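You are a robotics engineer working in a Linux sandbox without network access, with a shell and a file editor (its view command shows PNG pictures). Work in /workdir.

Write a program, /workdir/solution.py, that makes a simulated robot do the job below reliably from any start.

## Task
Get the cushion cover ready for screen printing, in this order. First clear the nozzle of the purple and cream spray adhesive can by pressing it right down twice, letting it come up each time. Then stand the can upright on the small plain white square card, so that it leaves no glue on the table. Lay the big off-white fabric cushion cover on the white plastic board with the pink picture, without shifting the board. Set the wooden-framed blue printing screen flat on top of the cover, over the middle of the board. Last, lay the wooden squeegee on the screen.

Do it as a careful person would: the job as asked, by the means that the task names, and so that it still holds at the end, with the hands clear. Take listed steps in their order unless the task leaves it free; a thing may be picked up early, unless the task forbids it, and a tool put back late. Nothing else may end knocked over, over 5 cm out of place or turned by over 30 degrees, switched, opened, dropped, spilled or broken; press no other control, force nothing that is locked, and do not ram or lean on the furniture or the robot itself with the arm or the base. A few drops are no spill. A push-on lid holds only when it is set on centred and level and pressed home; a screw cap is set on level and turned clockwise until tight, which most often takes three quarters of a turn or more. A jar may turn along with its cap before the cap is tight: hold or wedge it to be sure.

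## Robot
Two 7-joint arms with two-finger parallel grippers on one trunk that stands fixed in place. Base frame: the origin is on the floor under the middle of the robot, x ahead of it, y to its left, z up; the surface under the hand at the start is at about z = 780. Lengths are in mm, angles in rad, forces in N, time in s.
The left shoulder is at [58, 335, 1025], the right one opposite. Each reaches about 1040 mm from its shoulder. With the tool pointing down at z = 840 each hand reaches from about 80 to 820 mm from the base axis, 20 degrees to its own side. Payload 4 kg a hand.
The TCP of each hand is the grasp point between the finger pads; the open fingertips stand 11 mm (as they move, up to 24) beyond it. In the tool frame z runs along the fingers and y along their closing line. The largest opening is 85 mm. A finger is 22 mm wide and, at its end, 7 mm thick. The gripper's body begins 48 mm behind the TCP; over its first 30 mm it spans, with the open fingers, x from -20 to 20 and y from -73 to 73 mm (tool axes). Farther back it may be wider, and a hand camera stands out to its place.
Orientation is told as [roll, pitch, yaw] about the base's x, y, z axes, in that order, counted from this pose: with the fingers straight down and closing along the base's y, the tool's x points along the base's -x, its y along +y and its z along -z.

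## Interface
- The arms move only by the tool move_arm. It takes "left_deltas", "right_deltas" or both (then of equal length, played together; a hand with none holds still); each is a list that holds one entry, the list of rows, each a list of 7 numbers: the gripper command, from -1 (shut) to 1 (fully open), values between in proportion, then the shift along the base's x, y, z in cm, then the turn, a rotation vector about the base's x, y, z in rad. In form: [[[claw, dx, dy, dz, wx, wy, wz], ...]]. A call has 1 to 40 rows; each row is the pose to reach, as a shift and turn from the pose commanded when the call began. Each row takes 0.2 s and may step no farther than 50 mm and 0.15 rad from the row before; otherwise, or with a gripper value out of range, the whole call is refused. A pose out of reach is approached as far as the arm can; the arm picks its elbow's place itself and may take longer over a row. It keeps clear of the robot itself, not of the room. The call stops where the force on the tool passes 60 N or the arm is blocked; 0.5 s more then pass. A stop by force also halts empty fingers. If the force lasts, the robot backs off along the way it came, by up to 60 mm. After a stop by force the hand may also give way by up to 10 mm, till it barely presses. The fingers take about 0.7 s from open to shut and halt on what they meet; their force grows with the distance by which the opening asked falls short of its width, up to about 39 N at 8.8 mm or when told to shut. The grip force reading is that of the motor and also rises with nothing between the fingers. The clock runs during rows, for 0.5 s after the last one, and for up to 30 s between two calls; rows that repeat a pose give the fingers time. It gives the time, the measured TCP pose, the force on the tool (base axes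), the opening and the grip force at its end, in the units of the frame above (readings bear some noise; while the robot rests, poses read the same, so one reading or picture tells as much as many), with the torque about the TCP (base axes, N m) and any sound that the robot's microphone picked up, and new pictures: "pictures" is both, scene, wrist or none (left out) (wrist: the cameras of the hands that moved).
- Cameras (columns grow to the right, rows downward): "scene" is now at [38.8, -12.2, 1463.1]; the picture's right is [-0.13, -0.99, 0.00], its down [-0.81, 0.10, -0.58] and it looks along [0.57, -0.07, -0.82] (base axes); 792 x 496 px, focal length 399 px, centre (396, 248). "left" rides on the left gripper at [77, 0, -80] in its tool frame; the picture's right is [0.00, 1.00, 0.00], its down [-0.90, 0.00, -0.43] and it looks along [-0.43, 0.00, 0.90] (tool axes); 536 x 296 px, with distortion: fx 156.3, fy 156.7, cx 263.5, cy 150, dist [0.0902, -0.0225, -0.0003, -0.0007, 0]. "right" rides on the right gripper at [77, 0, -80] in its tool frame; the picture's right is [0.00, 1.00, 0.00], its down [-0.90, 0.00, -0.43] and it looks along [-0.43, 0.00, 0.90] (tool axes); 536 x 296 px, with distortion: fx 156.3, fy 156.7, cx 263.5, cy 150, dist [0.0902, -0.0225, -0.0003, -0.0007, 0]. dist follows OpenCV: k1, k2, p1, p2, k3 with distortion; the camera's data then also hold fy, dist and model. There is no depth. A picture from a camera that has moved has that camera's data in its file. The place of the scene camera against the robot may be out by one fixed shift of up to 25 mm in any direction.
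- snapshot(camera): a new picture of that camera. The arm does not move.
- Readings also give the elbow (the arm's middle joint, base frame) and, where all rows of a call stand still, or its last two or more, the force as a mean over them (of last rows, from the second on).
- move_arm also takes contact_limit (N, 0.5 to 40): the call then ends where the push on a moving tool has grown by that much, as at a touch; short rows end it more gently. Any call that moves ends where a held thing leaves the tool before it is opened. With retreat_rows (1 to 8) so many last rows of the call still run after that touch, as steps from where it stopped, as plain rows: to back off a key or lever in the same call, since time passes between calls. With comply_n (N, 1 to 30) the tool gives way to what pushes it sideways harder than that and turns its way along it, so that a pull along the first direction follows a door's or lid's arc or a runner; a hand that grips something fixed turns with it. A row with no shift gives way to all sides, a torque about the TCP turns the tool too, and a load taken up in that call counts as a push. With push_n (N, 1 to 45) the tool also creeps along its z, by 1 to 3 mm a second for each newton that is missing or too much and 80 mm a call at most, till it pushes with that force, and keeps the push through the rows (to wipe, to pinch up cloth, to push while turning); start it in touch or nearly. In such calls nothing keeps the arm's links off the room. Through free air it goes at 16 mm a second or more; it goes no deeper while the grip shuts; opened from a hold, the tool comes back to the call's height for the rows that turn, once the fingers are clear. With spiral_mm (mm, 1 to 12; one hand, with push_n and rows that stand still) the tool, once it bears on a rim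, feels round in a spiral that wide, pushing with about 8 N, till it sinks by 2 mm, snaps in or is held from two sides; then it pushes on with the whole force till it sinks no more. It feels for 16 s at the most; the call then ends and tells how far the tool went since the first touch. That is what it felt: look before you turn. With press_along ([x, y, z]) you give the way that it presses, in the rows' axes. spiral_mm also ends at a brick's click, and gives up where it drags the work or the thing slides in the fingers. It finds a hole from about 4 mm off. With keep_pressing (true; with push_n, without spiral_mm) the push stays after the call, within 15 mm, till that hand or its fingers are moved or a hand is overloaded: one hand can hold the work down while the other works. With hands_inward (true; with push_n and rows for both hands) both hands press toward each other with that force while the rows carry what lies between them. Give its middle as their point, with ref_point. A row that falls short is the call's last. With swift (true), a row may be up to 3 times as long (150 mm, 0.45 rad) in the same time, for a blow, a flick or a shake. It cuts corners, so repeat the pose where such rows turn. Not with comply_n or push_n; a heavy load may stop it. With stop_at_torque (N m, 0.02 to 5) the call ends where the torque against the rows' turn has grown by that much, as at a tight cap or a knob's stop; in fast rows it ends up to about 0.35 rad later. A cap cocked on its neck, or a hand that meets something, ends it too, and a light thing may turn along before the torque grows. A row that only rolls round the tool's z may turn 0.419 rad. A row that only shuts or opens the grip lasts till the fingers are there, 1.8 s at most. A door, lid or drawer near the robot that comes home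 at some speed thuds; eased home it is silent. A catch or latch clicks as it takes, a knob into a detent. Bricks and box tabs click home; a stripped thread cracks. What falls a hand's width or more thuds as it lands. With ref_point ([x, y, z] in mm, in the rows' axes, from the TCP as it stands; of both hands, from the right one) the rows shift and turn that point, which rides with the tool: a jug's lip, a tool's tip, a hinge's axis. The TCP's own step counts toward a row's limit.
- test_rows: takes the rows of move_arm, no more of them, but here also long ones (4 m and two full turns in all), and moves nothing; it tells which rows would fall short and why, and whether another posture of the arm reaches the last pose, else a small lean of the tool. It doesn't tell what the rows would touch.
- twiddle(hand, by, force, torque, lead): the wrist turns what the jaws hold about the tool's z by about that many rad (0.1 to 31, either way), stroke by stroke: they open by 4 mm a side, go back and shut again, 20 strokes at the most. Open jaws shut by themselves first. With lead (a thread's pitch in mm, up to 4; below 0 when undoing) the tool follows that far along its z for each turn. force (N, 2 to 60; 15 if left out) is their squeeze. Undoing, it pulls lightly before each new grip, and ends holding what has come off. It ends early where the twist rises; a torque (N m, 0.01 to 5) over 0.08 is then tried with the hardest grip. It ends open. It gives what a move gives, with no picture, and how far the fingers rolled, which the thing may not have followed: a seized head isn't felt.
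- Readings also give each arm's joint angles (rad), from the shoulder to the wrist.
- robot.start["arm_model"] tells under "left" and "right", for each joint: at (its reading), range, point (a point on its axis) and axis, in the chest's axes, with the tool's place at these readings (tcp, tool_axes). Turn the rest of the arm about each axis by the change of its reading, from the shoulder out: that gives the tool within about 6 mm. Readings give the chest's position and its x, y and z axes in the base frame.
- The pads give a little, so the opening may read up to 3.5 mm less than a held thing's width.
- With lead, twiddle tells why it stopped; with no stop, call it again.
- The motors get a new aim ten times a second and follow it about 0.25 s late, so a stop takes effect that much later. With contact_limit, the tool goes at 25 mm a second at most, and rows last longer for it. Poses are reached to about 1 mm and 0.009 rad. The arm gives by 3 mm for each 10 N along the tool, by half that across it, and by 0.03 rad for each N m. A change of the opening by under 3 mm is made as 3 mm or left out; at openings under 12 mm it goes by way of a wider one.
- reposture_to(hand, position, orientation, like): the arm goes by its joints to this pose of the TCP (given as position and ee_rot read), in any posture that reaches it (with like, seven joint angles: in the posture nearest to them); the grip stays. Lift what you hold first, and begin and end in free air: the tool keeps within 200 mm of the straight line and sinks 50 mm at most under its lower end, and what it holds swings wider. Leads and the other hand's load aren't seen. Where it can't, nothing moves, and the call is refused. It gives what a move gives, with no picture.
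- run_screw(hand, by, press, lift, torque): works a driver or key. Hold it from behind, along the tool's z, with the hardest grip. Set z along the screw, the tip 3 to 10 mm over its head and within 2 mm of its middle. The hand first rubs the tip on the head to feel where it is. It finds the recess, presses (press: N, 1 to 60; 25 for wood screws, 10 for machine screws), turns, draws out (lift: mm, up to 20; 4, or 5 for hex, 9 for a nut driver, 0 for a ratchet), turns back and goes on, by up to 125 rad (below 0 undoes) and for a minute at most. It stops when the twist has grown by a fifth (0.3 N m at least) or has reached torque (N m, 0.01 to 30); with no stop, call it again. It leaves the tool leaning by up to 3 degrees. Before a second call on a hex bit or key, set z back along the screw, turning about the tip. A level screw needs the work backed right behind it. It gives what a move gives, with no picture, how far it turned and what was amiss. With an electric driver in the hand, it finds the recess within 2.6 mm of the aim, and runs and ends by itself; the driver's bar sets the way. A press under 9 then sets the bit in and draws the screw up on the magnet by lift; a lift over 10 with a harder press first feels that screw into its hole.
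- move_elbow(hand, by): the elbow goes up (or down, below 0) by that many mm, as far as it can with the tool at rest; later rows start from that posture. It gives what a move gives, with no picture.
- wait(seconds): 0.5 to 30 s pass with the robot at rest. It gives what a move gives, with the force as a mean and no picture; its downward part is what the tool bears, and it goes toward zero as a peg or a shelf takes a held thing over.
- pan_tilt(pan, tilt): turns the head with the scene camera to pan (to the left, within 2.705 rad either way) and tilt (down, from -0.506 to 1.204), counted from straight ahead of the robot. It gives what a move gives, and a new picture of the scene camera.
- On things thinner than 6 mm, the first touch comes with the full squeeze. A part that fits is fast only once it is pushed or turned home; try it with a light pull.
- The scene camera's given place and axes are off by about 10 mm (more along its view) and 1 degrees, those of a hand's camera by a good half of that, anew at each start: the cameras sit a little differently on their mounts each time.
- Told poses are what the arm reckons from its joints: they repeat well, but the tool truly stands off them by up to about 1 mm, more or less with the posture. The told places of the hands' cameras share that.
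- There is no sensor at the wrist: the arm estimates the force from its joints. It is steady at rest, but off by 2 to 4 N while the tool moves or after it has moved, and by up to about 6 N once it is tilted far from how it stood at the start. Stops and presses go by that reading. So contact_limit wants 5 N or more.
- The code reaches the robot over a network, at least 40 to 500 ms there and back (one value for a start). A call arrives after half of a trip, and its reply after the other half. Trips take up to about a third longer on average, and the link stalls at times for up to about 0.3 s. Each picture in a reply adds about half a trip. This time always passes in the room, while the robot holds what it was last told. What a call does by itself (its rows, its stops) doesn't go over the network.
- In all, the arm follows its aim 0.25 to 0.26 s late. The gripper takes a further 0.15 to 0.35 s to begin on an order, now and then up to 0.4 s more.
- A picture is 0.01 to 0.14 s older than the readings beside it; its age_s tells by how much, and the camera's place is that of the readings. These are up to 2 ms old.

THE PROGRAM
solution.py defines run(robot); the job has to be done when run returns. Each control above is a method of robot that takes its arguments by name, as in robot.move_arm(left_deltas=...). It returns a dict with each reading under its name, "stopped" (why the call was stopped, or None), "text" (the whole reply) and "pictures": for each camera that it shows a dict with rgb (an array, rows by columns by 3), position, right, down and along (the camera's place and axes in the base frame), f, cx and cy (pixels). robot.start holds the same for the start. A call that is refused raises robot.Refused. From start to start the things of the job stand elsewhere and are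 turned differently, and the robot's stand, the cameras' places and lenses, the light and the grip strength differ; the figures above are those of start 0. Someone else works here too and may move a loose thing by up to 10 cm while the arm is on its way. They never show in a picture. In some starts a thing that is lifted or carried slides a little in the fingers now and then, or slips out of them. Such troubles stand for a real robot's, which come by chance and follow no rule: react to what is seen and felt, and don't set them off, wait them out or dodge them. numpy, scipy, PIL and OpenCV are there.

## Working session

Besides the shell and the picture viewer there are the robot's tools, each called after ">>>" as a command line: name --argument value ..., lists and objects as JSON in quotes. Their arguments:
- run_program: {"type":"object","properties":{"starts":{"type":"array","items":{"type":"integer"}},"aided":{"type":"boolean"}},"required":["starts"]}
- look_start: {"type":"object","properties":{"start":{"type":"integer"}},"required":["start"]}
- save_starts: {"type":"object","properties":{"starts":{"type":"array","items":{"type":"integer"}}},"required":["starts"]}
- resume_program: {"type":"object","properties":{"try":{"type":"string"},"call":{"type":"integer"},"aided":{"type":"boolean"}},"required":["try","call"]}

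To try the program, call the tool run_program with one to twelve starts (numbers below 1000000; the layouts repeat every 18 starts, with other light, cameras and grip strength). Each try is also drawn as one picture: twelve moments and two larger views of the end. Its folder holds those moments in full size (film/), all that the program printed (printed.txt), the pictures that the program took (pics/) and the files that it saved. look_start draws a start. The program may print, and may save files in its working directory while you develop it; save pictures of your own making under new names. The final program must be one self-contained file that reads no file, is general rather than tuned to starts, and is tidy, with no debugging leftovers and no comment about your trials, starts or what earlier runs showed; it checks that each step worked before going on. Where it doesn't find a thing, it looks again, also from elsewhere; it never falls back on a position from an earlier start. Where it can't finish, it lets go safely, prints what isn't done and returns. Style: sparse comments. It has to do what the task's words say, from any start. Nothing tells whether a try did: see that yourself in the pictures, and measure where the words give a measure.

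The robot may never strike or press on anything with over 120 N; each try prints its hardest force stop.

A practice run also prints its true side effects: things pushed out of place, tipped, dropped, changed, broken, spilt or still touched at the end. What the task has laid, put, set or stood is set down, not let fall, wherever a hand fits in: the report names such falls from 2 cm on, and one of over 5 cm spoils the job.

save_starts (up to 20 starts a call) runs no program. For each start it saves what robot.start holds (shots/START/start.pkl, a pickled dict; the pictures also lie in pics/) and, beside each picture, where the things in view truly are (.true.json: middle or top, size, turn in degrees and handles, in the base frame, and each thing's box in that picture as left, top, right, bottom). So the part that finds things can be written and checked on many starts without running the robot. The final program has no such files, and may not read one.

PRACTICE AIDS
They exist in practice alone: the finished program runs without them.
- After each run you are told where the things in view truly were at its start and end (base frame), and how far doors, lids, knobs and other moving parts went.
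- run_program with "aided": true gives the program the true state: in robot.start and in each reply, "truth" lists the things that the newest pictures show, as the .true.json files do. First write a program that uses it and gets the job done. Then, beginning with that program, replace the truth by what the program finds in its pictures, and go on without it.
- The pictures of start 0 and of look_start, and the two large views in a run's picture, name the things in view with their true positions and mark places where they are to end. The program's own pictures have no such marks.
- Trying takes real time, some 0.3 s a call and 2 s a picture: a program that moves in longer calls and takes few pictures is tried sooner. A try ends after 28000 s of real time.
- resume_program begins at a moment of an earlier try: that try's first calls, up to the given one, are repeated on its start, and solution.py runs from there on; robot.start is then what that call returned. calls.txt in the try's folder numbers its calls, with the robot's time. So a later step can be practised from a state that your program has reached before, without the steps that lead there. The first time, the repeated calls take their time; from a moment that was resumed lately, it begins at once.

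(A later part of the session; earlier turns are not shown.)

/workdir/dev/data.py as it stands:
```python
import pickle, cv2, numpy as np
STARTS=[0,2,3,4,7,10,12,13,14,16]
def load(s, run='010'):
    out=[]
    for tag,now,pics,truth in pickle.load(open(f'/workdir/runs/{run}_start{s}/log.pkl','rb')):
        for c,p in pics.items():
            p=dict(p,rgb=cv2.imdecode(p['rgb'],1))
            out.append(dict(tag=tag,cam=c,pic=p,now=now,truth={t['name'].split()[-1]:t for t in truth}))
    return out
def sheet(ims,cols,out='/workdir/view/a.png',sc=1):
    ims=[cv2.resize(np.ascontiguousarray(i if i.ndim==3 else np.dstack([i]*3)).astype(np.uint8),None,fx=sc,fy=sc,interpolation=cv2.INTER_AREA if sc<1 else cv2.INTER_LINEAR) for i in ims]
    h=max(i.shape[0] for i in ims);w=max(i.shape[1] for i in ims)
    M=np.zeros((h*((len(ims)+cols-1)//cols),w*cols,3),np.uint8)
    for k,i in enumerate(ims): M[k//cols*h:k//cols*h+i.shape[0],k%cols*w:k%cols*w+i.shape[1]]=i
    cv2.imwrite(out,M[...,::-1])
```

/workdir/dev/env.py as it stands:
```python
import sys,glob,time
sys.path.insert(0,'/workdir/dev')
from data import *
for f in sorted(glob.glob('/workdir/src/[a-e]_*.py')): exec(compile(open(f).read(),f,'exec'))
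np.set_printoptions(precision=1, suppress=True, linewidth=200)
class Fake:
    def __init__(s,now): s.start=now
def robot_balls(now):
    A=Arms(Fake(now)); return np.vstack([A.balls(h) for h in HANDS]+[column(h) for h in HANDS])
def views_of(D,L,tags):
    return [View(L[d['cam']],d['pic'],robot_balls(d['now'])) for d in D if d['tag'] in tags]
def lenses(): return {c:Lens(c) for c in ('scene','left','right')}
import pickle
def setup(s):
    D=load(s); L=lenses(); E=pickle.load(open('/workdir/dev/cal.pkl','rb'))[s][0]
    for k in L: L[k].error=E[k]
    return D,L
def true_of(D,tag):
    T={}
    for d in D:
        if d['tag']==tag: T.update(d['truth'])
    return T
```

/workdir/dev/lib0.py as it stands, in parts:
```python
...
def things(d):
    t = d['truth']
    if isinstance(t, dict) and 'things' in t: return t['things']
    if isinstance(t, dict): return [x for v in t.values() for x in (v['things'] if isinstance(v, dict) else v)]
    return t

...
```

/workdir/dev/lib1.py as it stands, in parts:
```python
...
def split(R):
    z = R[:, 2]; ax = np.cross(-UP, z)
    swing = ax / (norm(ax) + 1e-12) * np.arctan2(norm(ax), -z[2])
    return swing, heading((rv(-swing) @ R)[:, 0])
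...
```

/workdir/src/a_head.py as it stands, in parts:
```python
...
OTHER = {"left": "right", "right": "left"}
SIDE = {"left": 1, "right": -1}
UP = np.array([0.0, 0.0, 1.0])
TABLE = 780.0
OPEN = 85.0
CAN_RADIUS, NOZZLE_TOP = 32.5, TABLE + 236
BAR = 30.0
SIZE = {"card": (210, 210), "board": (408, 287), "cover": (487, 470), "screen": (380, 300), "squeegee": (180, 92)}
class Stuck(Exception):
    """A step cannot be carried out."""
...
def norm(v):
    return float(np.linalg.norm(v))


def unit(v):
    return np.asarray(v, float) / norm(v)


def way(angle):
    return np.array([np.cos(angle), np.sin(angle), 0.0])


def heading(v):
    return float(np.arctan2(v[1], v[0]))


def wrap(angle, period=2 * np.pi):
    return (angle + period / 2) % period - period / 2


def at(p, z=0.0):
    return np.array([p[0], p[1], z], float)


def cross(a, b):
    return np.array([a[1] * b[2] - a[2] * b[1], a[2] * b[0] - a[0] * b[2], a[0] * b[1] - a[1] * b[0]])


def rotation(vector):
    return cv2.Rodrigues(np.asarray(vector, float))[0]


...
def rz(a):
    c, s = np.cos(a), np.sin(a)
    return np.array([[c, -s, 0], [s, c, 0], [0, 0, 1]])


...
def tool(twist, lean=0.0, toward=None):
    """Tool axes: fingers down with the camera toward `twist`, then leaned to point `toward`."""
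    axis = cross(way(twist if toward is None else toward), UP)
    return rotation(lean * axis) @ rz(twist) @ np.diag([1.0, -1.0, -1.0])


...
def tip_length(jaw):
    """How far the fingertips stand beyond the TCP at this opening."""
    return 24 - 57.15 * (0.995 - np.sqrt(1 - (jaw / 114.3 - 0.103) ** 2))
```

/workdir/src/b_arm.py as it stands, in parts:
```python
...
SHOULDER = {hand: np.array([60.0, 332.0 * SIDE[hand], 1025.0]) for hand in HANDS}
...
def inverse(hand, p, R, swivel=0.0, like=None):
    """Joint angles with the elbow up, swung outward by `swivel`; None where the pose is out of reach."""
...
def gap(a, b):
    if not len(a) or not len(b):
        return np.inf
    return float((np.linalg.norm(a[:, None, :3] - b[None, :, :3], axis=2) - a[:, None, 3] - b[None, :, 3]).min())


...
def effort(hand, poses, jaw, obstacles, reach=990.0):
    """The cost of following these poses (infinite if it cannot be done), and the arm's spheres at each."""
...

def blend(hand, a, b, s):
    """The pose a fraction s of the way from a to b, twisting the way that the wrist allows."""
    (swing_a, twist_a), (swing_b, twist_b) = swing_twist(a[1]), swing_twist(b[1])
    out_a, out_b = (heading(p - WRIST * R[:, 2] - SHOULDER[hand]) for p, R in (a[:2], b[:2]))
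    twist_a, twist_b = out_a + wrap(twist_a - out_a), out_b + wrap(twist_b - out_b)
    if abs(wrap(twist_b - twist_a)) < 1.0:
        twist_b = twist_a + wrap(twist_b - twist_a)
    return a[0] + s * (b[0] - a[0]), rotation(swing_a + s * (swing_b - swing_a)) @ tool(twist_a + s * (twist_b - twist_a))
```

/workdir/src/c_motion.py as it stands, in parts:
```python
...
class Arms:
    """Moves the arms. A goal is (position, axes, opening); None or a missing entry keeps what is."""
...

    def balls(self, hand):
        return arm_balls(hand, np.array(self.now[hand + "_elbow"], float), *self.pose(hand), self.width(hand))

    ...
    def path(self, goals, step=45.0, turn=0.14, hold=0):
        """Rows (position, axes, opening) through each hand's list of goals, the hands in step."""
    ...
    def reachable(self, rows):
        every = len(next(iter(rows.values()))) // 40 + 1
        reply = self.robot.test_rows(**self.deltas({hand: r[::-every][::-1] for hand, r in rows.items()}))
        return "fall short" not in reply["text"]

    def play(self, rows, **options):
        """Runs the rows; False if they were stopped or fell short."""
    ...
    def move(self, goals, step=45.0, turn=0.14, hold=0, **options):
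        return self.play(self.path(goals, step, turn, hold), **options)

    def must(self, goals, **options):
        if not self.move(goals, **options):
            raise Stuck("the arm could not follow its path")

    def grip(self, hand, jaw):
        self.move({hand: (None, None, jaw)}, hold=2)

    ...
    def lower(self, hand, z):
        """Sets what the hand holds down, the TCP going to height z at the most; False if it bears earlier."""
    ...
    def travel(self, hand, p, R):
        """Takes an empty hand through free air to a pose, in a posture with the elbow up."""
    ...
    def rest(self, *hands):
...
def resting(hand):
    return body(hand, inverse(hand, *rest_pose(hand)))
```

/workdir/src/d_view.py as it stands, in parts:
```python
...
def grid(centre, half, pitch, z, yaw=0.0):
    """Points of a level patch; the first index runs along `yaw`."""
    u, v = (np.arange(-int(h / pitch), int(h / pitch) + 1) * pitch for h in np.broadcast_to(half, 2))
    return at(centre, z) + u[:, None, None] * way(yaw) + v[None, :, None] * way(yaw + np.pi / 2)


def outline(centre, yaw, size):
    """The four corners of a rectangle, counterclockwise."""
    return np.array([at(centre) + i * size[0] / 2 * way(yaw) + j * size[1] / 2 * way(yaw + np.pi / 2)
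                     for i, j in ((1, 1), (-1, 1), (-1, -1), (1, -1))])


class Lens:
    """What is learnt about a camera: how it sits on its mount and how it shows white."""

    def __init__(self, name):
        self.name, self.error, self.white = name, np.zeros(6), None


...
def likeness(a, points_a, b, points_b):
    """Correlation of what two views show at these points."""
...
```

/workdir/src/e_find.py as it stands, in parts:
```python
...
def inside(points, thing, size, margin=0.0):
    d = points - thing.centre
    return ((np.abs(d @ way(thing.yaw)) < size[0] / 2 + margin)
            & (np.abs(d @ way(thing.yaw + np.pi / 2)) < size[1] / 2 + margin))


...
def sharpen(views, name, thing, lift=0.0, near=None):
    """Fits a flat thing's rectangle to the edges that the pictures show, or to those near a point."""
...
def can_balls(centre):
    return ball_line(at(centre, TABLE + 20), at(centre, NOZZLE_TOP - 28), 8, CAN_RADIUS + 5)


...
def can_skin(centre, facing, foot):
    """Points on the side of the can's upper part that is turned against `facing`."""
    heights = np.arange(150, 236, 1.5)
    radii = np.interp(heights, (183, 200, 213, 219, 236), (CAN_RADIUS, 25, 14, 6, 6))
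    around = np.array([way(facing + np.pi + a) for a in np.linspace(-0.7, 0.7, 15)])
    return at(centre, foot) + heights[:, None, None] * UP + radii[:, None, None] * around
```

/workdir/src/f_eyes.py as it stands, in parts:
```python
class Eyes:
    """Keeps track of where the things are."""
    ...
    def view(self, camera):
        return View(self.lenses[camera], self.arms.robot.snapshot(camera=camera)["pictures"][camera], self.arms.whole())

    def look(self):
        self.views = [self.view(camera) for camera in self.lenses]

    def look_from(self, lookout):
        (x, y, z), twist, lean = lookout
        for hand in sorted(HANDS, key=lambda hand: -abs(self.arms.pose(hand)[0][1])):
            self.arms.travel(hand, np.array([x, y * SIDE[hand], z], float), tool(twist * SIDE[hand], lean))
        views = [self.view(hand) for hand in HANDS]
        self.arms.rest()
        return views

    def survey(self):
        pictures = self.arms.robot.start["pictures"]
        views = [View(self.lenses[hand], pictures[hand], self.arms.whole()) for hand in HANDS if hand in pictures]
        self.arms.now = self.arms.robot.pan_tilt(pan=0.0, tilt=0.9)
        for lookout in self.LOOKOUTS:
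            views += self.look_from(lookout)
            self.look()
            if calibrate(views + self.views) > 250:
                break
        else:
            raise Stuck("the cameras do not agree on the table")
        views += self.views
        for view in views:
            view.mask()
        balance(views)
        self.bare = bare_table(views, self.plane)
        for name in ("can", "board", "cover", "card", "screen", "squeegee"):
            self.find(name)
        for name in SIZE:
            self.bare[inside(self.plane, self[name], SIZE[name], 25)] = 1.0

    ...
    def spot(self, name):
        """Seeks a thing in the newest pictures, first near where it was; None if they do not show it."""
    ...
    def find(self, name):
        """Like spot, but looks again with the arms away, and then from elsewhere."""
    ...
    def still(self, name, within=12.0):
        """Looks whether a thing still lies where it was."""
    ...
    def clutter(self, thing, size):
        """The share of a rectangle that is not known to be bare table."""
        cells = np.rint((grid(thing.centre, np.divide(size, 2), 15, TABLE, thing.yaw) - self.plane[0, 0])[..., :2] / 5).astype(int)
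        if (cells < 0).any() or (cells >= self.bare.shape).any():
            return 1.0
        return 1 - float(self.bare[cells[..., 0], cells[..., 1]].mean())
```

```bash
cd /workdir && cat > src/g_can.py <<'E'

# ---------------------------------------------------------------- the can

CAN_GRIP, CAN_CARRY = TABLE + 140, 28.0
STANDOFF = 110.0


def beside(centre, facing, z, back=0.0, lean=1.35):
    """A pose from the side: the TCP `back` short of a vertical axis."""
    return at(centre, z) - back * way(facing), tool(facing, lean)


def facings(hand, centre):
    """Ways to come at a point, each with a cost."""
    return [(heading(centre - SHOULDER[hand]) + turn, 0.6 * abs(turn)) for turn in np.arange(-6, 7) * 0.3]


def press_poses(centre, facing):
    return [beside(centre, facing, CAN_GRIP + 20, STANDOFF)] + [
        beside(centre, facing, NOZZLE_TOP + z, back, np.pi / 2) for z, back in ((60, STANDOFF), (60, 6), (28, 6))]


def plan_press(can):
    plans = [(cost + effort(hand, press_poses(can, facing), 0, resting(OTHER[hand]), 900)[0], hand, facing)
             for hand in HANDS for facing, cost in facings(hand, can)]
    if min(plans)[0] == np.inf:
        raise Stuck("the nozzle is out of reach")
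    return min(plans)[1:]


def clear_nozzle(arms, eyes):
    presses = 0
    for _ in range(6):
        hand, facing = plan_press(eyes["can"].centre)
        arms.rest(OTHER[hand])
        arms.travel(hand, *press_poses(eyes["can"].centre, facing)[0])
        if not eyes.still("can"):
            continue
        can = eyes["can"].centre
        standoff, back, above, ready = press_poses(can, facing)
        arms.must({hand: [(*back, 0.0), above, ready]}, hold=2)
        eyes.look()
        if not eyes.spot("can") or norm(eyes["can"].centre - can) < 12:
            for limit in (17, 17, 24, 24):
                arms.move({hand: (at(ready[0], NOZZLE_TOP - 18), ready[1])}, step=4, contact_limit=limit)
                heard, touched = arms.heard(), abs(arms.pose(hand)[0][2] - NOZZLE_TOP - 10) < 8
                arms.must({hand: ready}, hold=2)
                presses += "click" in heard + arms.heard()
                if presses == 2 or not touched:
                    break
        arms.must({hand: [above, (*back, OPEN), standoff]})
        if presses == 2:
            return
    raise Stuck("the nozzle did not click twice")


def stand_places(eyes):
    """Places on the card with costs: central, but out of the cover's way."""
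    card, sweep = eyes["card"], cover_sweep(eyes)
    offsets = [np.zeros(3)] + [r * way(k * np.pi / 6) for r in (15, 28, 42) for k in range(12)]
    return [(offset, (norm(offset) / 30) ** 2 + max(0.0, 110 - distance_to(sweep, card.centre + offset)) / 12)
            for offset in offsets]


def carry_poses(can, facing, place, end_facing):
    between = [beside(can + s * (place - can), facing + s * (end_facing - facing), CAN_GRIP + CAN_CARRY)
               for s in (0.25, 0.5, 0.75)]
    return [beside(can, facing, CAN_GRIP + 20, STANDOFF), beside(can, facing, CAN_GRIP), *between,
            beside(place, end_facing, CAN_GRIP), beside(place, end_facing, CAN_GRIP + 30, STANDOFF)]


def plan_stand(arms, eyes):
    can, card, places, plans = eyes["can"].centre, eyes["card"].centre, stand_places(eyes), []
    for hand in HANDS:
        other, away = resting(OTHER[hand]), 0.3 * (norm(arms.pose(hand)[0] - at(can, CAN_GRIP)) > 200)

        def rate(facing, offset, end_facing, part=slice(None)):
            return effort(hand, carry_poses(can, facing, card + offset, end_facing)[part], 65, other, 925)[0]

        offset, cost = min(places, key=lambda p: p[1] + max(0.0, norm(at(card + p[0] - SHOULDER[hand])) - 925) / 10)
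        starts = sorted((c + rate(f, offset, f, slice(2)), f, c) for f, c in facings(hand, can))[:3]
        ends = sorted((c + rate(f, offset, f, slice(-2, None)), f, c) for f, c in facings(hand, card + offset))[:4]
        plans += [(away + cost + c0 + c1 + rate(f0, offset, f1), hand, f0, tuple(offset), f1)
                  for _, f0, c0 in starts for _, f1, c1 in ends]
    if min(plans)[0] == np.inf:
        raise Stuck("no hand reaches both the can and the card")
    return min(plans)[1:]


def can_on_card(eyes):
    return bool(inside(eyes["can"].centre, eyes["card"], SIZE["card"], -CAN_RADIUS - 18))


def carry_can(arms, eyes, hand, offset, end_facing):
    """Lifts the gripped can and takes it over the card by stages; ends early if it slides in the fingers."""
    def skin(drop):
        p, R = arms.pose(hand)
        return can_skin(p, heading(R[:, 2]), p[2] - grip_height - drop)

    grip_height = arms.pose(hand)[0][2] - TABLE
    gripped, gripped_skin = eyes.view(hand), skin(0)
    here, facing = at(arms.aim[hand][0]), heading(arms.aim[hand][1][:, 2])
    for _ in range(20):
        moved = arms.move({hand: beside(here, facing, CAN_GRIP + CAN_CARRY)}, step=15, turn=0.08, hold=1)
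        eyes.look()
        match, drop = max((likeness(gripped, gripped_skin, eyes.newest(hand), skin(d)), d) for d in range(0, 50, 2))
        foot = arms.pose(hand)[0][2] - grip_height - drop
        if not moved or match < 0.45 or foot < TABLE + 10 or abs(arms.width(hand) - 2 * CAN_RADIUS) > 5:
            return
        eyes.things["can"] = Thing(here, 0.0)
        eyes.spot("card")
        left = eyes["card"].centre + offset - here
        if norm(left) < 6:
            return
        free = distance_to(outline(*eyes["card"], SIZE["card"]), here) - CAN_RADIUS - 10
        share = min(1.0, max(free, 40.0) / norm(left))
        here, facing = here + share * left, facing + share * wrap(end_facing - facing)


def stand_can(arms, eyes):
    for _ in range(8):
        hand, facing, offset, end_facing = plan_stand(arms, eyes)
        arms.rest(OTHER[hand])
        arms.travel(hand, *beside(eyes["can"].centre, facing, CAN_GRIP + 20, STANDOFF))
        if not eyes.still("can"):
            continue
        if arms.move({hand: beside(eyes["can"].centre, facing, CAN_GRIP)}, step=25, hold=1):
            arms.grip(hand, 0.0)
            if abs(arms.width(hand) - 2 * CAN_RADIUS) < 5:
                carry_can(arms, eyes, hand, np.array(offset), end_facing)
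                arms.lower(hand, CAN_GRIP - 3)
        p, R = arms.pose(hand)
        arms.grip(hand, OPEN)
        arms.must({hand: beside(p, heading(R[:, 2]), CAN_GRIP + 30, STANDOFF)}, step=25)
        eyes.look()
        eyes.find("can")
        eyes.find("card")
        if can_on_card(eyes):
            return
    raise Stuck("the can does not stand on the card")
E
cat > src/h_flat.py <<'E'

# ---------------------------------------------------------------- the screen and the squeegee

Hold = namedtuple("Hold", "jaw width tip carry places")
Grasp = namedtuple("Grasp", "hand point twist lean")

# The opening to come with, the width held, the fingertips' height, the height carried,
# and the places to hold: point and direction in the thing's own axes, and the torque to be borne.
HOLDS = {
    "screen": Hold(54.0, BAR - 1, 1.5, 38.0, [((0, 135), 0.0, 0), ((0, -135), 0.0, 0),
                                              ((175, 0), np.pi / 2, 8), ((-175, 0), np.pi / 2, 8)]),
    "squeegee": Hold(OPEN, 69.0, 10.5, 38.0, [((0, 10), 0.0, 0)]),
}
HOVER = 115.0


def grasp_pose(name, grasp, thing, lift):
    hold, R = HOLDS[name], tool(thing.yaw + grasp.twist, grasp.lean)
    pad = at(thing.centre + rz(thing.yaw) @ at(grasp.point),
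             TABLE + lift + hold.tip + 10 * np.cos(grasp.lean) + 11 * abs(np.sin(grasp.lean)))
    return pad - (tip_length(hold.width) - 10) * R[:, 2], R


def between(a, b, s):
    return Thing(a.centre + s * (b.centre - a.centre), a.yaw + s * (b.yaw - a.yaw))


def fingers_free(eyes, name, grasp, thing):
    """Whether the open fingers come down beside the other raised thing."""
    other = "screen" if name == "squeegee" else "squeegee"
    p, R = grasp_pose(name, grasp, thing, 0)
    tips = np.array([p + 12 * R[:, 2] + s * (HOLDS[name].jaw / 2 + 5) * R[:, 1] for s in (-1, 1)])
    hits = inside(tips, eyes[other], SIZE[other], 12)
    if other == "screen":
        hits &= ~inside(tips, eyes[other], SIZE[other], -BAR - 12)
    return not hits.any()


def path_cost(eyes, name, start, goal):
    """A cost for what the carried thing would pass over or brush on its way."""
    posts = np.array([at(eyes["can"].centre, CAN_RADIUS)] + [at(SHOULDER[hand], 55) for hand in HANDS])
    cost = 0.0
    for s in np.linspace(0.1, 1, 10):
        corners = outline(*between(start, goal, s), SIZE[name])
        room = min(distance_to(corners, post) - post[2] for post in posts)
        cost = max(cost, np.inf if room < 8 else max(0.0, 35 - room) / 10)
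        if name == "screen" and apart(corners, outline(*eyes["squeegee"], SIZE["squeegee"])) <= 0:
            cost = max(cost, 4.0)
    return cost


def plan_move(arms, eyes, name, goals, banned):
    """The cheapest grasp, and goal out of (thing, cost), with which one hand can move a flat thing."""
    hold, start, best = HOLDS[name], eyes[name], (np.inf, None, None)
    goals = [(goal, cost + path_cost(eyes, name, start, goal)) for goal, cost in goals]
    obstacles = {hand: np.vstack([arms.obstacles, resting(OTHER[hand])]) for hand in HANDS}

    def rate(grasp, *stages):
        return effort(grasp.hand, [grasp_pose(name, grasp, *stage) for stage in stages], hold.jaw, obstacles[grasp.hand], 930)[0]

    options = []
    for hand, (point, twist, cost), flip, lean in itertools.product(HANDS, hold.places, (0, np.pi), np.arange(-5, 6) * 0.2):
        grasp = Grasp(hand, point, twist + flip, float(lean))
        if grasp not in banned and fingers_free(eyes, name, grasp, start):
            cost, first = cost + 1.5 * abs(lean), rate(grasp, (start, HOVER), (start, 0))
            options += [(cost + extra + first, cost + extra, grasp, goal) for goal, extra in goals if first + extra < np.inf]
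    for bound, cost, grasp, goal in sorted(options, key=lambda option: option[0]):
        if bound >= best[0]:
            break
        if cost + rate(grasp, (goal, 0)) < best[0]:
            stages = [(between(start, goal, s), hold.carry) for s in np.linspace(0, 1, 7)]
            cost += rate(grasp, (start, HOVER), (start, 0), *stages, (goal, 0), (goal, HOVER))
            if cost < best[0] and turns_smoothly(grasp.hand, [grasp_pose(name, grasp, *stage) for stage in stages]):
                best = (cost, grasp, goal)
    if best[1] is None:
        raise Stuck(f"no hand can take the {name} where it has to go")
    return best[1:]


def droop(arms, eyes, hand, thing, gripped, pose):
    """How far the held screen has tipped since the view `gripped`, taken at `pose`; large if it is lost."""
    (p0, R0), (p1, R1), now = pose, arms.pose(hand), eyes.view(hand)
    points = grid(thing.centre, (150, 110), 4, TABLE + 2, thing.yaw) - p0
    axis = cross(UP, R0[:, 1] * np.sign(R0[:, 1] @ (thing.centre - at(p0))))
    match, angle = max((likeness(gripped, p0 + points, now, p1 + points @ (R1 @ R0.T @ rotation(a * axis)).T), a)
                       for a in np.arange(0, 0.2, 0.01))
    return angle if match > 0.4 else 1.0


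def carry_flat(arms, eyes, name, grasp, goal):
    """Carries the gripped thing by stages; ends early if it slips or sags."""
    hand, hold, start = grasp.hand, HOLDS[name], eyes[name]
    gripped, pose = eyes.view(hand), arms.pose(hand)
    length = max(norm(goal.centre - start.centre), 250 * abs(goal.yaw - start.yaw))
    steps = np.linspace(0, 1, int(length / 20) + 2)
    for part in [steps[:1]] + np.array_split(steps[1:], int(length / 130) + 1):
        poses = [grasp_pose(name, grasp, between(start, goal, s), hold.carry) for s in part]
        moved = arms.move({hand: poses}, step=8 if part[0] == 0 else 45, hold=1)
        if not moved or abs(arms.width(hand) - hold.width) > 5:
            return
        if name == "screen" and droop(arms, eyes, hand, start, gripped, pose) > 0.085:
            return


def move_flat(arms, eyes, name, goals, done):
    """Takes a flat thing to one of goals() until done() holds."""
    hold, banned = HOLDS[name], set()
    for _ in range(8):
        grasp, goal = plan_move(arms, eyes, name, goals(), banned)
        hand = grasp.hand
        arms.rest(OTHER[hand])
        arms.travel(hand, *grasp_pose(name, grasp, eyes[name], HOVER))
        if not eyes.still(name):
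            continue
        start, lift = eyes[name], eyes.lift(name, eyes[name].centre)
        stages = [(start, 0)] + [(between(start, goal, s), hold.carry) for s in np.linspace(0, 1, 7)] + [(goal, 0)]
        if not arms.reachable(arms.path({hand: [grasp_pose(name, grasp, *stage) for stage in stages]})):
            banned.add(grasp)
            continue
        arms.must({hand: (*grasp_pose(name, grasp, start, lift + 35), hold.jaw)}, step=25, hold=1)
        if arms.lower(hand, grasp_pose(name, grasp, start, lift)[0][2]):
            arms.grip(hand, 0.0)
            if abs(arms.width(hand) - hold.width) < 5:
                carry_flat(arms, eyes, name, grasp, goal)
                here = grasp_pose(name, grasp, Thing(np.zeros(3), goal.yaw), 0)[0]
                if arms.width(hand) > 5:
                    arms.lower(hand, here[2] + eyes.lift(name, at(arms.pose(hand)[0] - here)))
            arms.grip(hand, hold.jaw)
        arms.shift(hand, HOVER * UP, step=25)
        eyes.look()
        eyes.find(name)
        if done():
            return
    raise Stuck(f"the {name} did not get to its place")


def in_the_way(eyes, name, thing):
    """How far a thing reaches into the room that laying the cover needs, or that the squeegee's grasp needs."""
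    corners = outline(*thing, SIZE[name])
    depth = 60 - apart(corners, cover_sweep(eyes))
    if name == "squeegee" or in_the_way(eyes, "squeegee", eyes["squeegee"]) > 0:
        other = "screen" if name == "squeegee" else "squeegee"
        depth = max(depth, 30 - apart(corners, outline(*eyes[other], SIZE[other])) if name == "screen" else depth)
    return depth


def parking_places(eyes, name):
    start, places = eyes[name], []
    other = "screen" if name == "squeegee" else "squeegee"
    for distance, k in itertools.product(range(30, 460, 25), range(24)):
        thing = Thing(start.centre + distance * way(k * np.pi / 12), start.yaw)
        corners = outline(*thing, SIZE[name])
        room = min(apart(corners, outline(*eyes[n], SIZE[n])) for n in ("card", other))
        if in_the_way(eyes, name, thing) < -15 and room > 35:
            cost = distance / 100 + 25 * eyes.clutter(thing, np.add(SIZE[name], 20))
            cost += max(0.0, 150 - distance_to(corners, eyes["can"].centre)) / 25
            if name == "squeegee":
                cost += max(0.0, 260 - apart(corners, [eyes["screen"].centre, eyes["board"].centre])) / 40
            places.append((thing, cost))
    return sorted(places, key=lambda place: place[1])[:12]


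def make_room(arms, eyes):
    for name in ("screen", "squeegee"):
        if in_the_way(eyes, name, eyes[name]) > 0:
            move_flat(arms, eyes, name, lambda: parking_places(eyes, name), lambda: in_the_way(eyes, name, eyes[name]) <= 0)


def turns_to(start, target, centre, weight):
    """Goals at a centre in every orientation, those along the target's long side the cheapest."""
    turns = [wrap(target.yaw + k * np.pi / 12 - start.yaw) for k in range(24)]
    return [(Thing(centre, start.yaw + turn), 0.3 * abs(turn) + weight * abs(np.sin(start.yaw + turn - target.yaw)))
            for turn in turns]


def screen_on_board(eyes):
    return norm(eyes["screen"].centre - eyes["board"].centre) < 12


def set_screen(arms, eyes):
    move_flat(arms, eyes, "screen", lambda: turns_to(eyes["screen"], eyes["board"], eyes["board"].centre, 5),
              lambda: screen_on_board(eyes))


def squeegee_on_screen(eyes):
    return bool(inside(outline(*eyes["squeegee"], SIZE["squeegee"]), eyes["screen"], SIZE["screen"], -BAR).all())


def lay_squeegee(arms, eyes):
    move_flat(arms, eyes, "squeegee", lambda: turns_to(eyes["squeegee"], eyes["screen"], eyes["screen"].centre, 0),
              lambda: squeegee_on_screen(eyes))
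E
cat > src/i_cover.py <<'E'

# ---------------------------------------------------------------- the cover

# A pinch has one finger on the cloth at `point`, the other `jaw` farther `out`, beyond the edge.
Pinch = namedtuple("Pinch", "hand point out jaw twist lean")
DRAG_HEIGHT, PINCH_DEPTH = 45.0, 45.0


def leading_edge(eyes):
    """The outward normal of the cover's edge that faces the board, and the cover's depth and width from there."""
    cover = eyes["cover"]
    k = max(range(4), key=lambda k: way(cover.yaw + k * np.pi / 2) @ (eyes["board"].centre - cover.centre))
    return way(cover.yaw + k * np.pi / 2), SIZE["cover"][k % 2], SIZE["cover"][1 - k % 2]


def cover_shift(eyes):
    """The shift that lays the cover over the whole board, with no more sideways travel than that needs."""
    lead, _, width = leading_edge(eyes)
    side, shift = cross(UP, lead), eyes["board"].centre - eyes["cover"].centre
    slack = np.clip((width - np.ptp(outline(*eyes["board"], SIZE["board"]) @ side)) / 2 - 8, 0, 22)
    return shift - np.clip(shift @ side, -slack, slack) * side


def cover_sweep(eyes):
    corners = outline(*eyes["cover"], SIZE["cover"])
    return np.vstack([corners, corners + cover_shift(eyes)])


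def cover_on_board(eyes):
    return norm(eyes["cover"].centre - eyes["board"].centre) < 45


def pinch_places(eyes, end):
    """Places at and near one end of the leading edge: point, outward direction, opening and cost."""
    cover, (lead, depth, width) = eyes["cover"], leading_edge(eyes)
    side = end * cross(UP, lead)
    for inset, slant in [(0, 1)] + list(itertools.product((70, 110, 150, 190), (0, 1, -1))):
        edge = depth / 2 * lead + (width / 2 - inset) * side
        if slant >= 0 and inset in (0, 150) or inset == 70 and slant == 0:
            local = sharpen(eyes.views, "cover", cover, near=cover.centre + edge)
        turn = rz(local.yaw - cover.yaw)
        edge, out = local.centre + turn @ edge, turn @ unit(lead + slant * side)
        for beyond, extra in ((24, 0), (14, 0.3), (6, 1), (14, 6)):
            finger = edge + (beyond + 4) * out + np.outer((-11, 11), cross(UP, out))
            if extra == 6 or not inside(finger, eyes["board"], SIZE["board"], 5).any():
                yield edge - PINCH_DEPTH * out, out, PINCH_DEPTH + beyond, extra + inset / 35 + 0.3 * (inset > 0) * abs(slant)
                break


def tip_pose(point, R, height, jaw=0.0):
    """The pose with the fingertips' lowest corner that high over a point."""
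    tip = at(point, TABLE + height + 11 * abs(R[2, 0]) + (jaw / 2 + 7) * abs(R[2, 1]))
    return tip - tip_length(jaw) * R[:, 2], R


def pinch_pose(pinch, jaw, height):
    return tip_pose(pinch.point + jaw / 2 * pinch.out, tool(pinch.twist, pinch.lean), height, jaw)


def drag_pose(pinch, swing, course, s, height=DRAG_HEIGHT):
    """A fraction s along the course, the hand swinging over from its lean at the pinch."""
    first = pinch.lean * cross(way(pinch.twist), UP)
    return tip_pose(pinch.point + course(s), rotation(first + s * (swing - first)) @ tool(pinch.twist), height)


def courses(eyes):
    """Ways for the cover, with costs; the sideways part comes early, so that the cloth trails straight."""
    lead, shift = leading_edge(eyes)[0], cover_shift(eyes)
    side = cross(UP, lead)
    for (less, cost), (within, extra) in itertools.product(((0, 0), (14, 2.5)), ((0.55, 0), (0.25, 1), (1.0, 1.5))):
        across = shift @ side - np.clip(shift @ side, -less, less)

        def course(s, across=across, within=within):
            return s * (shift @ lead) * lead + min(1.0, s / within) * across * side

        corners = outline(*eyes["cover"], SIZE["cover"])
        room = min(distance_to(corners + course(s), eyes["can"].centre) for s in np.linspace(0, 1, 21)) - CAN_RADIUS
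        yield course, cost + extra + max(0.0, 15 - room) / 2


def pinches(arms, hand, places):
    """The better ways for a hand to pinch at these places, with costs."""
    found = []
    for point, out, jaw, cost in places:
        options = [Pinch(hand, point, out, jaw, heading(out) + flip, lean)
                   for flip in (-np.pi / 2, np.pi / 2) for lean in np.arange(-6, 7) * 0.18]
        rated = [(cost + 1.5 * abs(p.lean), effort(hand, [pinch_pose(p, jaw, z) for z in (HOVER, 2)], jaw, arms.obstacles)[0], p)
                 for p in options]
        found += sorted((r for r in rated if r[1] < np.inf), key=lambda r: r[0] + r[1])[:3]
    return sorted(found, key=lambda r: r[0] + r[1])[:12]


def drags(arms, options, course):
    """For each pinch, the better swings of the hand: cost, pinch, swing and the arm's spheres along the course."""
    swings = [np.zeros(3)] + [lean * way(k * np.pi / 6) for lean in np.arange(1, 8) * 0.17 for k in range(12)]
    found = []
    for cost, _, pinch in options:
        ends = [(1.5 * norm(swing) + effort(pinch.hand, [drag_pose(pinch, swing, course, 1, 8)], 30, arms.obstacles)[0], k)
                for k, swing in enumerate(swings)]
        for end, k in sorted(ends)[:14]:
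            if end < np.inf:
                poses = [pinch_pose(pinch, pinch.jaw, HOVER), pinch_pose(pinch, pinch.jaw, 2)]
                poses += [drag_pose(pinch, swings[k], course, s) for s in np.linspace(0, 1, 7)[1:]]
                poses += [drag_pose(pinch, swings[k], course, 1, z) for z in (8, 80)]
                worst, bodies = effort(pinch.hand, poses, 30, arms.obstacles)
                if worst < np.inf and turns_smoothly(pinch.hand, poses):
                    found.append((cost + 1.5 * norm(swings[k]) + worst, pinch, swings[k], bodies))
    return found


def plan_drag(arms, eyes):
    """A pinch and a swing for each hand, and the course."""
    places = {end: list(pinch_places(eyes, end)) for end in (1, -1)}
    options = {(hand, end): pinches(arms, hand, places[end]) for hand in HANDS for end in places}
    best = (np.inf, None, None)
    for course, cost in sorted(courses(eyes), key=lambda c: c[1]):
        for end in places:
            mine = [options[hand, end * SIDE[hand]] for hand in HANDS]
            if not all(mine) or cost + sum(o[0][0] + o[0][1] for o in mine) >= best[0]:
                continue
            pairs = sorted(itertools.product(*(drags(arms, o, course) for o in mine)), key=lambda p: p[0][0] + p[1][0])
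            for left, right in pairs[:1500]:
                total = cost + left[0] + right[0]
                if total >= best[0]:
                    break
                room = min(gap(a, b) for a, b in zip(left[3][::-1], right[3][::-1]))
                total += max(0.0, 45 - room) / 10
                if room > 18 and total < best[0]:
                    best = (total, {"left": left[1:3], "right": right[1:3]}, course)
    if best[1] is None:
        raise Stuck("the hands cannot draw the cover to the board")
    return best[1:]


def pinch_up(arms, plan):
    """Shuts both hands on the cloth, each with its inner finger staying where it is; True if both hold it."""
    todo = {hand: pinch for hand, (pinch, _) in plan.items()}
    for attempt in range(2):
        arms.must({hand: (*pinch_pose(p, p.jaw, 30), p.jaw) for hand, p in todo.items()}, step=30, hold=1)
        arms.must({hand: pinch_pose(p, p.jaw, 5) for hand, p in todo.items()}, step=15, hold=1)
        shares = [1] * 3 + list(np.linspace(1, 0, 7)[1:]) + [0] * 2
        arms.play({hand: [(*pinch_pose(p, s * p.jaw, 3.5), s * p.jaw) for s in shares] for hand, p in todo.items()},
                  push_n=5 + 3 * attempt, press_along=[0, 0, -1])
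        todo = {hand: p for hand, p in todo.items() if not holds_cloth(arms, hand)}
        if not todo:
            return True
        arms.must({hand: pinch_pose(p, 0, 30) for hand, p in todo.items()}, step=15)
    return False


def holds_cloth(arms, hand):
    return arms.width(hand) > 0.6


def draw_cover(arms, plan, course):
    """Draws the pinched cover along its course; tells what share of it was made."""
    def poses(shares, heights):
        return {hand: [drag_pose(*plan[hand], course, s, z) for s in shares for z in heights] for hand in plan}

    made, steps = 0.0, np.linspace(0, 1, int(norm(course(1)) / 24) + 2)[1:]
    if arms.move(poses([0], [DRAG_HEIGHT]), step=15):
        for part in np.array_split(steps, len(steps) // 6 + 1):
            if not all(holds_cloth(arms, hand) for hand in plan) or not arms.move(poses(part, [DRAG_HEIGHT])):
                break
            made = part[-1]
    return made


def drop_cover(arms, plan):
    """Lowers the held edge, lets go and brushes the corners flat."""
    tips = {hand: arms.pose(hand)[0] + tip_length(0) * arms.pose(hand)[1][:, 2] for hand in plan}
    axes = {hand: arms.pose(hand)[1] for hand in plan}
    arms.move({hand: tip_pose(tips[hand], axes[hand], 9, 20) for hand in plan}, step=13, hold=1)
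    brush = {hand: tips[hand] + 35 * plan[hand][0].out * (axes[hand][2, 2] < -0.92) for hand in plan}
    arms.move({hand: [(None, None, 30.0)] * 3 + [tip_pose(brush[hand], axes[hand], z, 20) for z in (14, 80)] for hand in plan}, step=25)


def lay_cover(arms, eyes):
    for _ in range(6):
        make_room(arms, eyes)
        arms.rest()
        eyes.look()
        eyes.find("cover")
        plan, course = plan_drag(arms, eyes)
        for hand in sorted(HANDS, key=lambda hand: -plan[hand][0].point[0]):
            arms.travel(hand, *pinch_pose(plan[hand][0], plan[hand][0].jaw, HOVER))
        board = eyes["board"]
        if not eyes.still("cover", 10):
            continue
        if apart(outline(*board, SIZE["board"]), outline(*eyes["cover"], SIZE["cover"])) > 0 and eyes.spot("board"):
            if norm(eyes["board"].centre - board.centre) > 12:
                continue
        made = draw_cover(arms, plan, course) if pinch_up(arms, plan) else 0.0
        drop_cover(arms, plan)
        arms.move({hand: [drag_pose(*plan[hand], course, s * made, 90) for s in (1, 0.75, 0.5, 0.25)] for hand in plan})
        eyes.things["cover"] = Thing(eyes["cover"].centre + course(made), eyes["cover"].yaw)
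        arms.rest()
        eyes.look()
        eyes.find("cover")
        if cover_on_board(eyes):
            return
    raise Stuck("the cover does not lie on the board")
E
cat > src/j_run.py <<'E'

# ---------------------------------------------------------------- the job

STEPS = (("clear the nozzle", clear_nozzle), ("stand the can on the card", stand_can),
         ("lay the cover on the board", lay_cover), ("set the screen on the cover", set_screen),
         ("lay the squeegee on the screen", lay_squeegee))


def let_go(arms):
    """Sets down whatever is held and takes the hands away."""
    for hand in HANDS:
        if arms.jaw[hand] == 0 and arms.width(hand) > 0.6:
            arms.lower(hand, arms.pose(hand)[0][2] - 50)
            arms.grip(hand, min(OPEN, arms.width(hand) + 25))
            arms.shift(hand, 40 * UP - 90 * arms.pose(hand)[1][:, 2], step=25)
    arms.rest()


def run(robot):
    arms, done = Arms(robot), 0
    eyes = Eyes(arms)
    try:
        eyes.survey()
        for _, step in STEPS:
            step(arms, eyes)
            done += 1
    except (Stuck, robot.Refused) as trouble:
        print(f"Stopped: {trouble}. Not done: {'; '.join(name for name, _ in STEPS[done:])}.")
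    try:
        let_go(arms)
    except (Stuck, robot.Refused) as trouble:
        print(f"The hands could not be taken away: {trouble}.")
E
python - <<'E'
s=open('/workdir/src/d_view.py').read()
s=s.replace('''class Lens:''','''def distance_to(points, p):
    """From a point to the hull of some points, seen from above; below 0 inside it."""
    hull = cv2.convexHull(np.asarray(points, np.float32)[:, :2].copy())
    return -cv2.pointPolygonTest(hull, (float(p[0]), float(p[1])), True)


def apart(a, b):
    """The gap between the hulls of two sets of points; below 0 where they overlap."""
    return distance_to((np.asarray(a)[:, None] - np.asarray(b)).reshape(-1, 3), (0, 0))


class Lens:''')
open('/workdir/src/d_view.py','w').write(s)
s=open('/workdir/src/b_arm.py').read()
s=s.replace('''def blend(hand, a, b, s):''','''def turns_smoothly(hand, poses):
    q = None
    for p, R in poses:
        last, q = q, inverse(hand, p, R, like=q)
        if q is None or last is not None and abs(q[6] - last[6]) > 2:
            return False
    return True


def blend(hand, a, b, s):''')
open('/workdir/src/b_arm.py','w').write(s)
s=open('/workdir/src/c_motion.py').read()
s=s.replace('''    def balls(self, hand):''','''    def heard(self):
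        return str(self.now.get("heard", ""))

    def balls(self, hand):''')
open('/workdir/src/c_motion.py','w').write(s)
s=open('/workdir/src/f_eyes.py').read()
s=s.replace('''    def look_from(self''','''    def newest(self, camera):
        return [view for view in self.views if view.lens.name == camera][-1]

    def look_from(self''')
open('/workdir/src/f_eyes.py','w').write(s)
E
sed -i 's/\[a-e\]_/[a-j]_/' dev/env.py
cat > dev/p1.py <<'E'
exec(open('/workdir/dev/env.py').read())
import json
def truth(s):
    T={}
    for c in ('scene','left','right'):
        for t in json.load(open(f'/workdir/shots/{s}/pics/000_{c}.true.json'))['things']: T.setdefault(t['name'].split()[-1],t)
    return T
def world(s):
    T=truth(s); A=Arms(Fake(pickle.load(open(f'/workdir/shots/{s}/start.pkl','rb')))); E=Eyes(A)
    for n in ('can',*SIZE): E.things[n]=Thing(at(T[n]['centre']),np.radians(T[n].get('yaw',0))+(np.pi/2 if n in('board','screen') else 0))
    x0=E['cover'].centre[0]-243-25 if s%18!=16 else 180
    E.bare=((E.plane[...,0]>x0)&(E.plane[...,0]<x0+950)).astype(float)
    A.obstacles=can_balls(E['can'].centre)
    return A,E
f=lambda v:'(%d,%d)'%(v[0],v[1])
def G(g): return f'{g.hand[0]}{g.point} t{g.twist:.1f} l{g.lean:.1f}'
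if __name__=='__main__':
  for s in map(int,sys.argv[1:]):
    A,E=world(s); o=[]; t=time.time()
    try:
        h,a=plan_press(E['can'].centre); o.append(f'press {h[0]} {a:.1f}')
        h,a,off,b=plan_stand(A,E); o.append(f'stand {h[0]} {a:.1f} {f(off)} {b:.1f}')
        E.things['can']=Thing(E['card'].centre+off,0); A.obstacles=can_balls(E['can'].centre)
        for n in ('screen','squeegee'):
            if in_the_way(E,n,E[n])>0:
                g,goal=plan_move(A,E,n,parking_places(E,n),set()); o.append(f'park {n[:3]} {G(g)} {f(goal.centre-E[n].centre)}'); E.things[n]=goal
        t1=time.time()
        plan,course=plan_drag(A,E); t1=time.time()-t1
        for h,(p,sw) in plan.items(): o.append(f'{h[0]}:{f(p.point-E["cover"].centre)} o{np.degrees(heading(p.out)):.0f} j{p.jaw:.0f} t{np.degrees(wrap(p.twist)):.0f} l{p.lean:.1f}>{norm(sw):.1f}@{np.degrees(heading(cross(UP,sw))):.0f}')
        o.append(f'off {f(E["cover"].centre+course(1)-E["board"].centre)} {f(course(.25))} {t1:.0f}s')
        E.things['cover']=Thing(E['cover'].centre+course(1),0)
        g,goal=plan_move(A,E,'screen',turns_to(E['screen'],E['board'],E['board'].centre,5),set()); o.append(f'scr {G(g)} turn {np.degrees(goal.yaw-E["screen"].yaw):.0f} mis {np.degrees(wrap(goal.yaw-E["board"].yaw,np.pi)):.0f}'); E.things['screen']=goal
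        g,goal=plan_move(A,E,'squeegee',turns_to(E['squeegee'],E['screen'],E['screen'].centre,0),set()); o.append(f'sq {G(g)} turn {np.degrees(goal.yaw-E["squeegee"].yaw):.0f}')
    except Stuck as e: o.append('STUCK '+str(e))
    print(s,f'{time.time()-t:.0f}s',' | '.join(o),flush=True)
E
export OMP_NUM_THREADS=1; (python dev/p1.py 0 1 2 3 4 5 6 7 8 > /tmp/a.txt 2>&1 &  python dev/p1.py 9 10 11 12 13 14 15 16 17 > /tmp/b.txt 2>&1; wait); cat /tmp/a.txt /tmp/b.txt
```

```text
0 14s press l -0.4 | stand r 0.5 (-24,-13) 0.3 | park scr l(0, -135) t0.0 l0.0 (33,125) | park squ l(0, 10) t0.0 l0.0 (65,112) | l:(211,203) o45 j69 t-45 l0.7>0.0@0 | r:(-211,203) o135 j69 t45 l-0.4>0.2@120 | off (7,0) (-13,104) 13s | scr l(0, -135) t3.1 l0.0 turn 80 mis 0 | sq l(0, 10) t3.1 l0.0 turn 4
1 10s press r 0.4 | stand r 0.4 (-12,7) 0.2 | park squ l(0, 10) t0.0 l0.2 (109,109) | l:(211,203) o45 j69 t-45 l0.4>0.0@0 | r:(-211,203) o135 j69 t45 l-0.4>0.3@120 | off (15,0) (-10,103) 9s | scr l(0, 135) t3.1 l0.0 turn 0 mis 0 | sq l(0, 10) t3.1 l-0.4 turn -7
2 10s press l -0.5 | stand r 0.5 (0,0) 0.2 | park scr l(0, 135) t3.1 l0.0 (-52,90) | park squ l(0, 10) t0.0 l0.0 (101,27) | l:(211,203) o45 j69 t-45 l0.4>0.0@0 | r:(-211,203) o135 j69 t45 l-0.4>0.5@150 | off (21,0) (-29,106) 9s | scr l(0, 135) t3.1 l0.0 turn -95 mis 0 | sq l(0, 10) t3.1 l0.0 turn 4
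3 13s press r 0.6 | stand r 0.6 (-24,-13) 0.2 | park scr l(0, 135) t3.1 l0.0 (21,21) | park squ l(0, 10) t3.1 l0.0 (91,91) | l:(211,203) o45 j69 t-45 l0.7>0.0@0 | r:(-211,203) o135 j69 t45 l-0.5>0.3@120 | off (7,0) (-32,126) 12s | scr l(0, 135) t3.1 l0.0 turn -40 mis 0 | sq l(0, 10) t3.1 l0.0 turn -1
4 15s press r 0.6 | stand r 0.6 (0,0) 0.4 | park scr l(0, 135) t3.1 l0.0 (56,56) | park squ l(0, 10) t0.0 l0.0 (90,52) | l:(211,203) o45 j69 t-45 l0.2>0.0@0 | r:(-211,203) o135 j69 t45 l0.0>0.7@150 | off (22,0) (-36,121) 14s | scr l(0, 135) t3.1 l0.0 turn -118 mis -15 | sq l(0, 10) t3.1 l0.0 turn -1
5 12s press l -0.2 | stand r 0.5 (-36,-20) 0.3 | park squ l(0, 10) t0.0 l0.0 (52,90) | l:(211,203) o45 j69 t-45 l0.5>0.0@0 | r:(-211,203) o135 j69 t45 l-0.4>0.2@90 | off (-5,0) (0,99) 12s | scr l(0, -135) t0.0 l0.0 turn -71 mis 0 | sq l(0, 10) t3.1 l0.0 turn -4
6 11s press l -0.1 | stand l -0.1 (0,0) -0.5 | park scr l(0, 135) t3.1 l0.0 (20,77) | park squ l(0, 10) t0.0 l0.8 (90,155) | l:(211,203) o45 j69 t-45 l0.4>0.0@0 | r:(-211,203) o135 j69 t45 l-0.2>0.5@90 | off (-13,0) (0,112) 10s | scr l(0, -135) t3.1 l0.0 turn -89 mis 0 | sq l(0, 10) t3.1 l-0.8 turn 0
7 11s press r 0.6 | stand l -0.5 (0,0) -0.3 | park scr l(0, -135) t0.0 l0.0 (77,134) | park squ l(0, 10) t0.0 l0.8 (90,155) | l:(211,203) o45 j69 t-45 l0.4>0.0@0 | r:(-211,203) o135 j69 t45 l-0.2>0.5@90 | off (-13,0) (0,112) 10s | scr l(0, -135) t3.1 l0.0 turn 65 mis 0 | sq l(0, 10) t3.1 l-0.8 turn 0
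8 10s press l -0.4 | stand r 0.4 (0,0) -0.1 | park squ l(0, 10) t0.0 l0.0 (77,134) | l:(211,203) o45 j69 t-45 l0.4>0.2@-90 | r:(-211,203) o135 j69 t45 l-0.5>0.2@90 | off (-22,0) (11,107) 10s | scr l(0, 135) t0.0 l0.0 turn -5 mis 0 | sq l(0, 10) t3.1 l0.0 turn 1
9 1s press l -0.2 | stand r 0.6 (0,0) 0.3 | park scr l(0, -135) t3.1 l0.0 (77,134) | STUCK no hand can take the squeegee where it has to go
10 11s press l -0.3 | stand l -0.3 (42,0) -0.5 | park scr l(0, 135) t3.1 l0.0 (0,205) | park squ l(0, 10) t0.0 l0.0 (90,52) | l:(211,203) o45 j69 t-45 l0.4>0.0@0 | r:(-211,203) o135 j69 t45 l-0.2>0.5@150 | off (21,0) (-34,115) 10s | scr l(0, 135) t3.1 l0.0 turn 4 mis 0 | sq l(0, 10) t3.1 l0.0 turn 4
11 10s press r 0.6 | stand r 0.6 (0,0) 0.2 | park scr l(0, -135) t0.0 l0.0 (38,38) | park squ l(0, 10) t0.0 l0.8 (90,155) | l:(211,203) o45 j69 t-45 l0.4>0.0@0 | r:(-211,203) o135 j69 t45 l-0.2>0.5@90 | off (-13,0) (0,112) 9s | scr l(0, -135) t0.0 l0.0 turn 14 mis -0 | sq l(0, 10) t3.1 l-0.8 turn -0
12 12s press l -0.5 | stand r 0.3 (-42,0) 0.3 | park scr l(0, 135) t3.1 l0.0 (0,205) | park squ l(0, 10) t0.0 l0.8 (90,155) | l:(211,203) o45 j69 t-45 l0.5>0.2@-0 | r:(-211,203) o135 j69 t45 l-0.2>0.3@120 | off (-13,0) (0,112) 11s | scr l(0, 135) t3.1 l0.0 turn 0 mis 0 | sq l(0, 10) t0.0 l0.8 turn -15
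13 1s press l -0.3 | stand r 0.5 (-36,-20) 0.3 | park scr l(0, 135) t3.1 l0.0 (0,155) | STUCK no hand can take the squeegee where it has to go
14 14s press l -0.2 | stand l -0.2 (-12,7) -0.4 | park scr l(0, 135) t3.1 l0.0 (21,21) | park squ l(0, 10) t0.0 l0.2 (125,33) | l:(211,203) o45 j69 t-45 l0.2>0.0@0 | r:(-211,203) o135 j69 t45 l-0.2>0.7@150 | off (22,0) (-25,122) 13s | scr l(0, 135) t3.1 l0.0 turn 0 mis 0 | sq l(0, 10) t0.0 l0.2 turn 0
15 14s press r 0.4 | stand r 0.4 (-28,0) 0.1 | park scr l(0, 135) t3.1 l0.0 (27,101) | park squ l(0, 10) t3.1 l0.0 (77,134) | l:(211,203) o45 j69 t-45 l0.7>0.0@0 | r:(-211,203) o135 j69 t45 l-0.5>0.2@150 | off (22,0) (-22,112) 13s | scr l(0, 135) t3.1 l0.0 turn -104 mis 0 | sq l(0, 10) t3.1 l0.0 turn 0
16 9s press l -1.3 | stand l -1.3 (0,0) -1.8 | park scr r(0, 135) t3.1 l0.8 (-7,-28) | park squ r(0, 10) t3.1 l0.0 (-52,-90) | l:(93,-190) o-90 j59 t0 l0.7>1.2@-30 | r:(-205,-203) o-45 j51 t45 l0.9>0.3@30 | off (-22,0) (7,-98) 8s | scr r(0, 135) t3.1 l0.8 turn 5 mis 0 | sq l(0, 10) t0.0 l0.8 turn 48
17 7s press l -0.4 | stand r 0.4 (0,0) 0.2 | park scr l(0, -135) t0.0 l0.0 (40,69) | park squ l(0, 10) t0.0 l0.0 (33,125) | l:(211,203) o45 j69 t-45 l0.4>0.0@0 | r:(-211,203) o135 j69 t45 l-0.4>0.3@120 | off (17,0) (-5,105) 6s | scr l(0, -135) t0.0 l0.0 turn -88 mis 0 | sq l(0, 10) t3.1 l0.0 turn 6
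```

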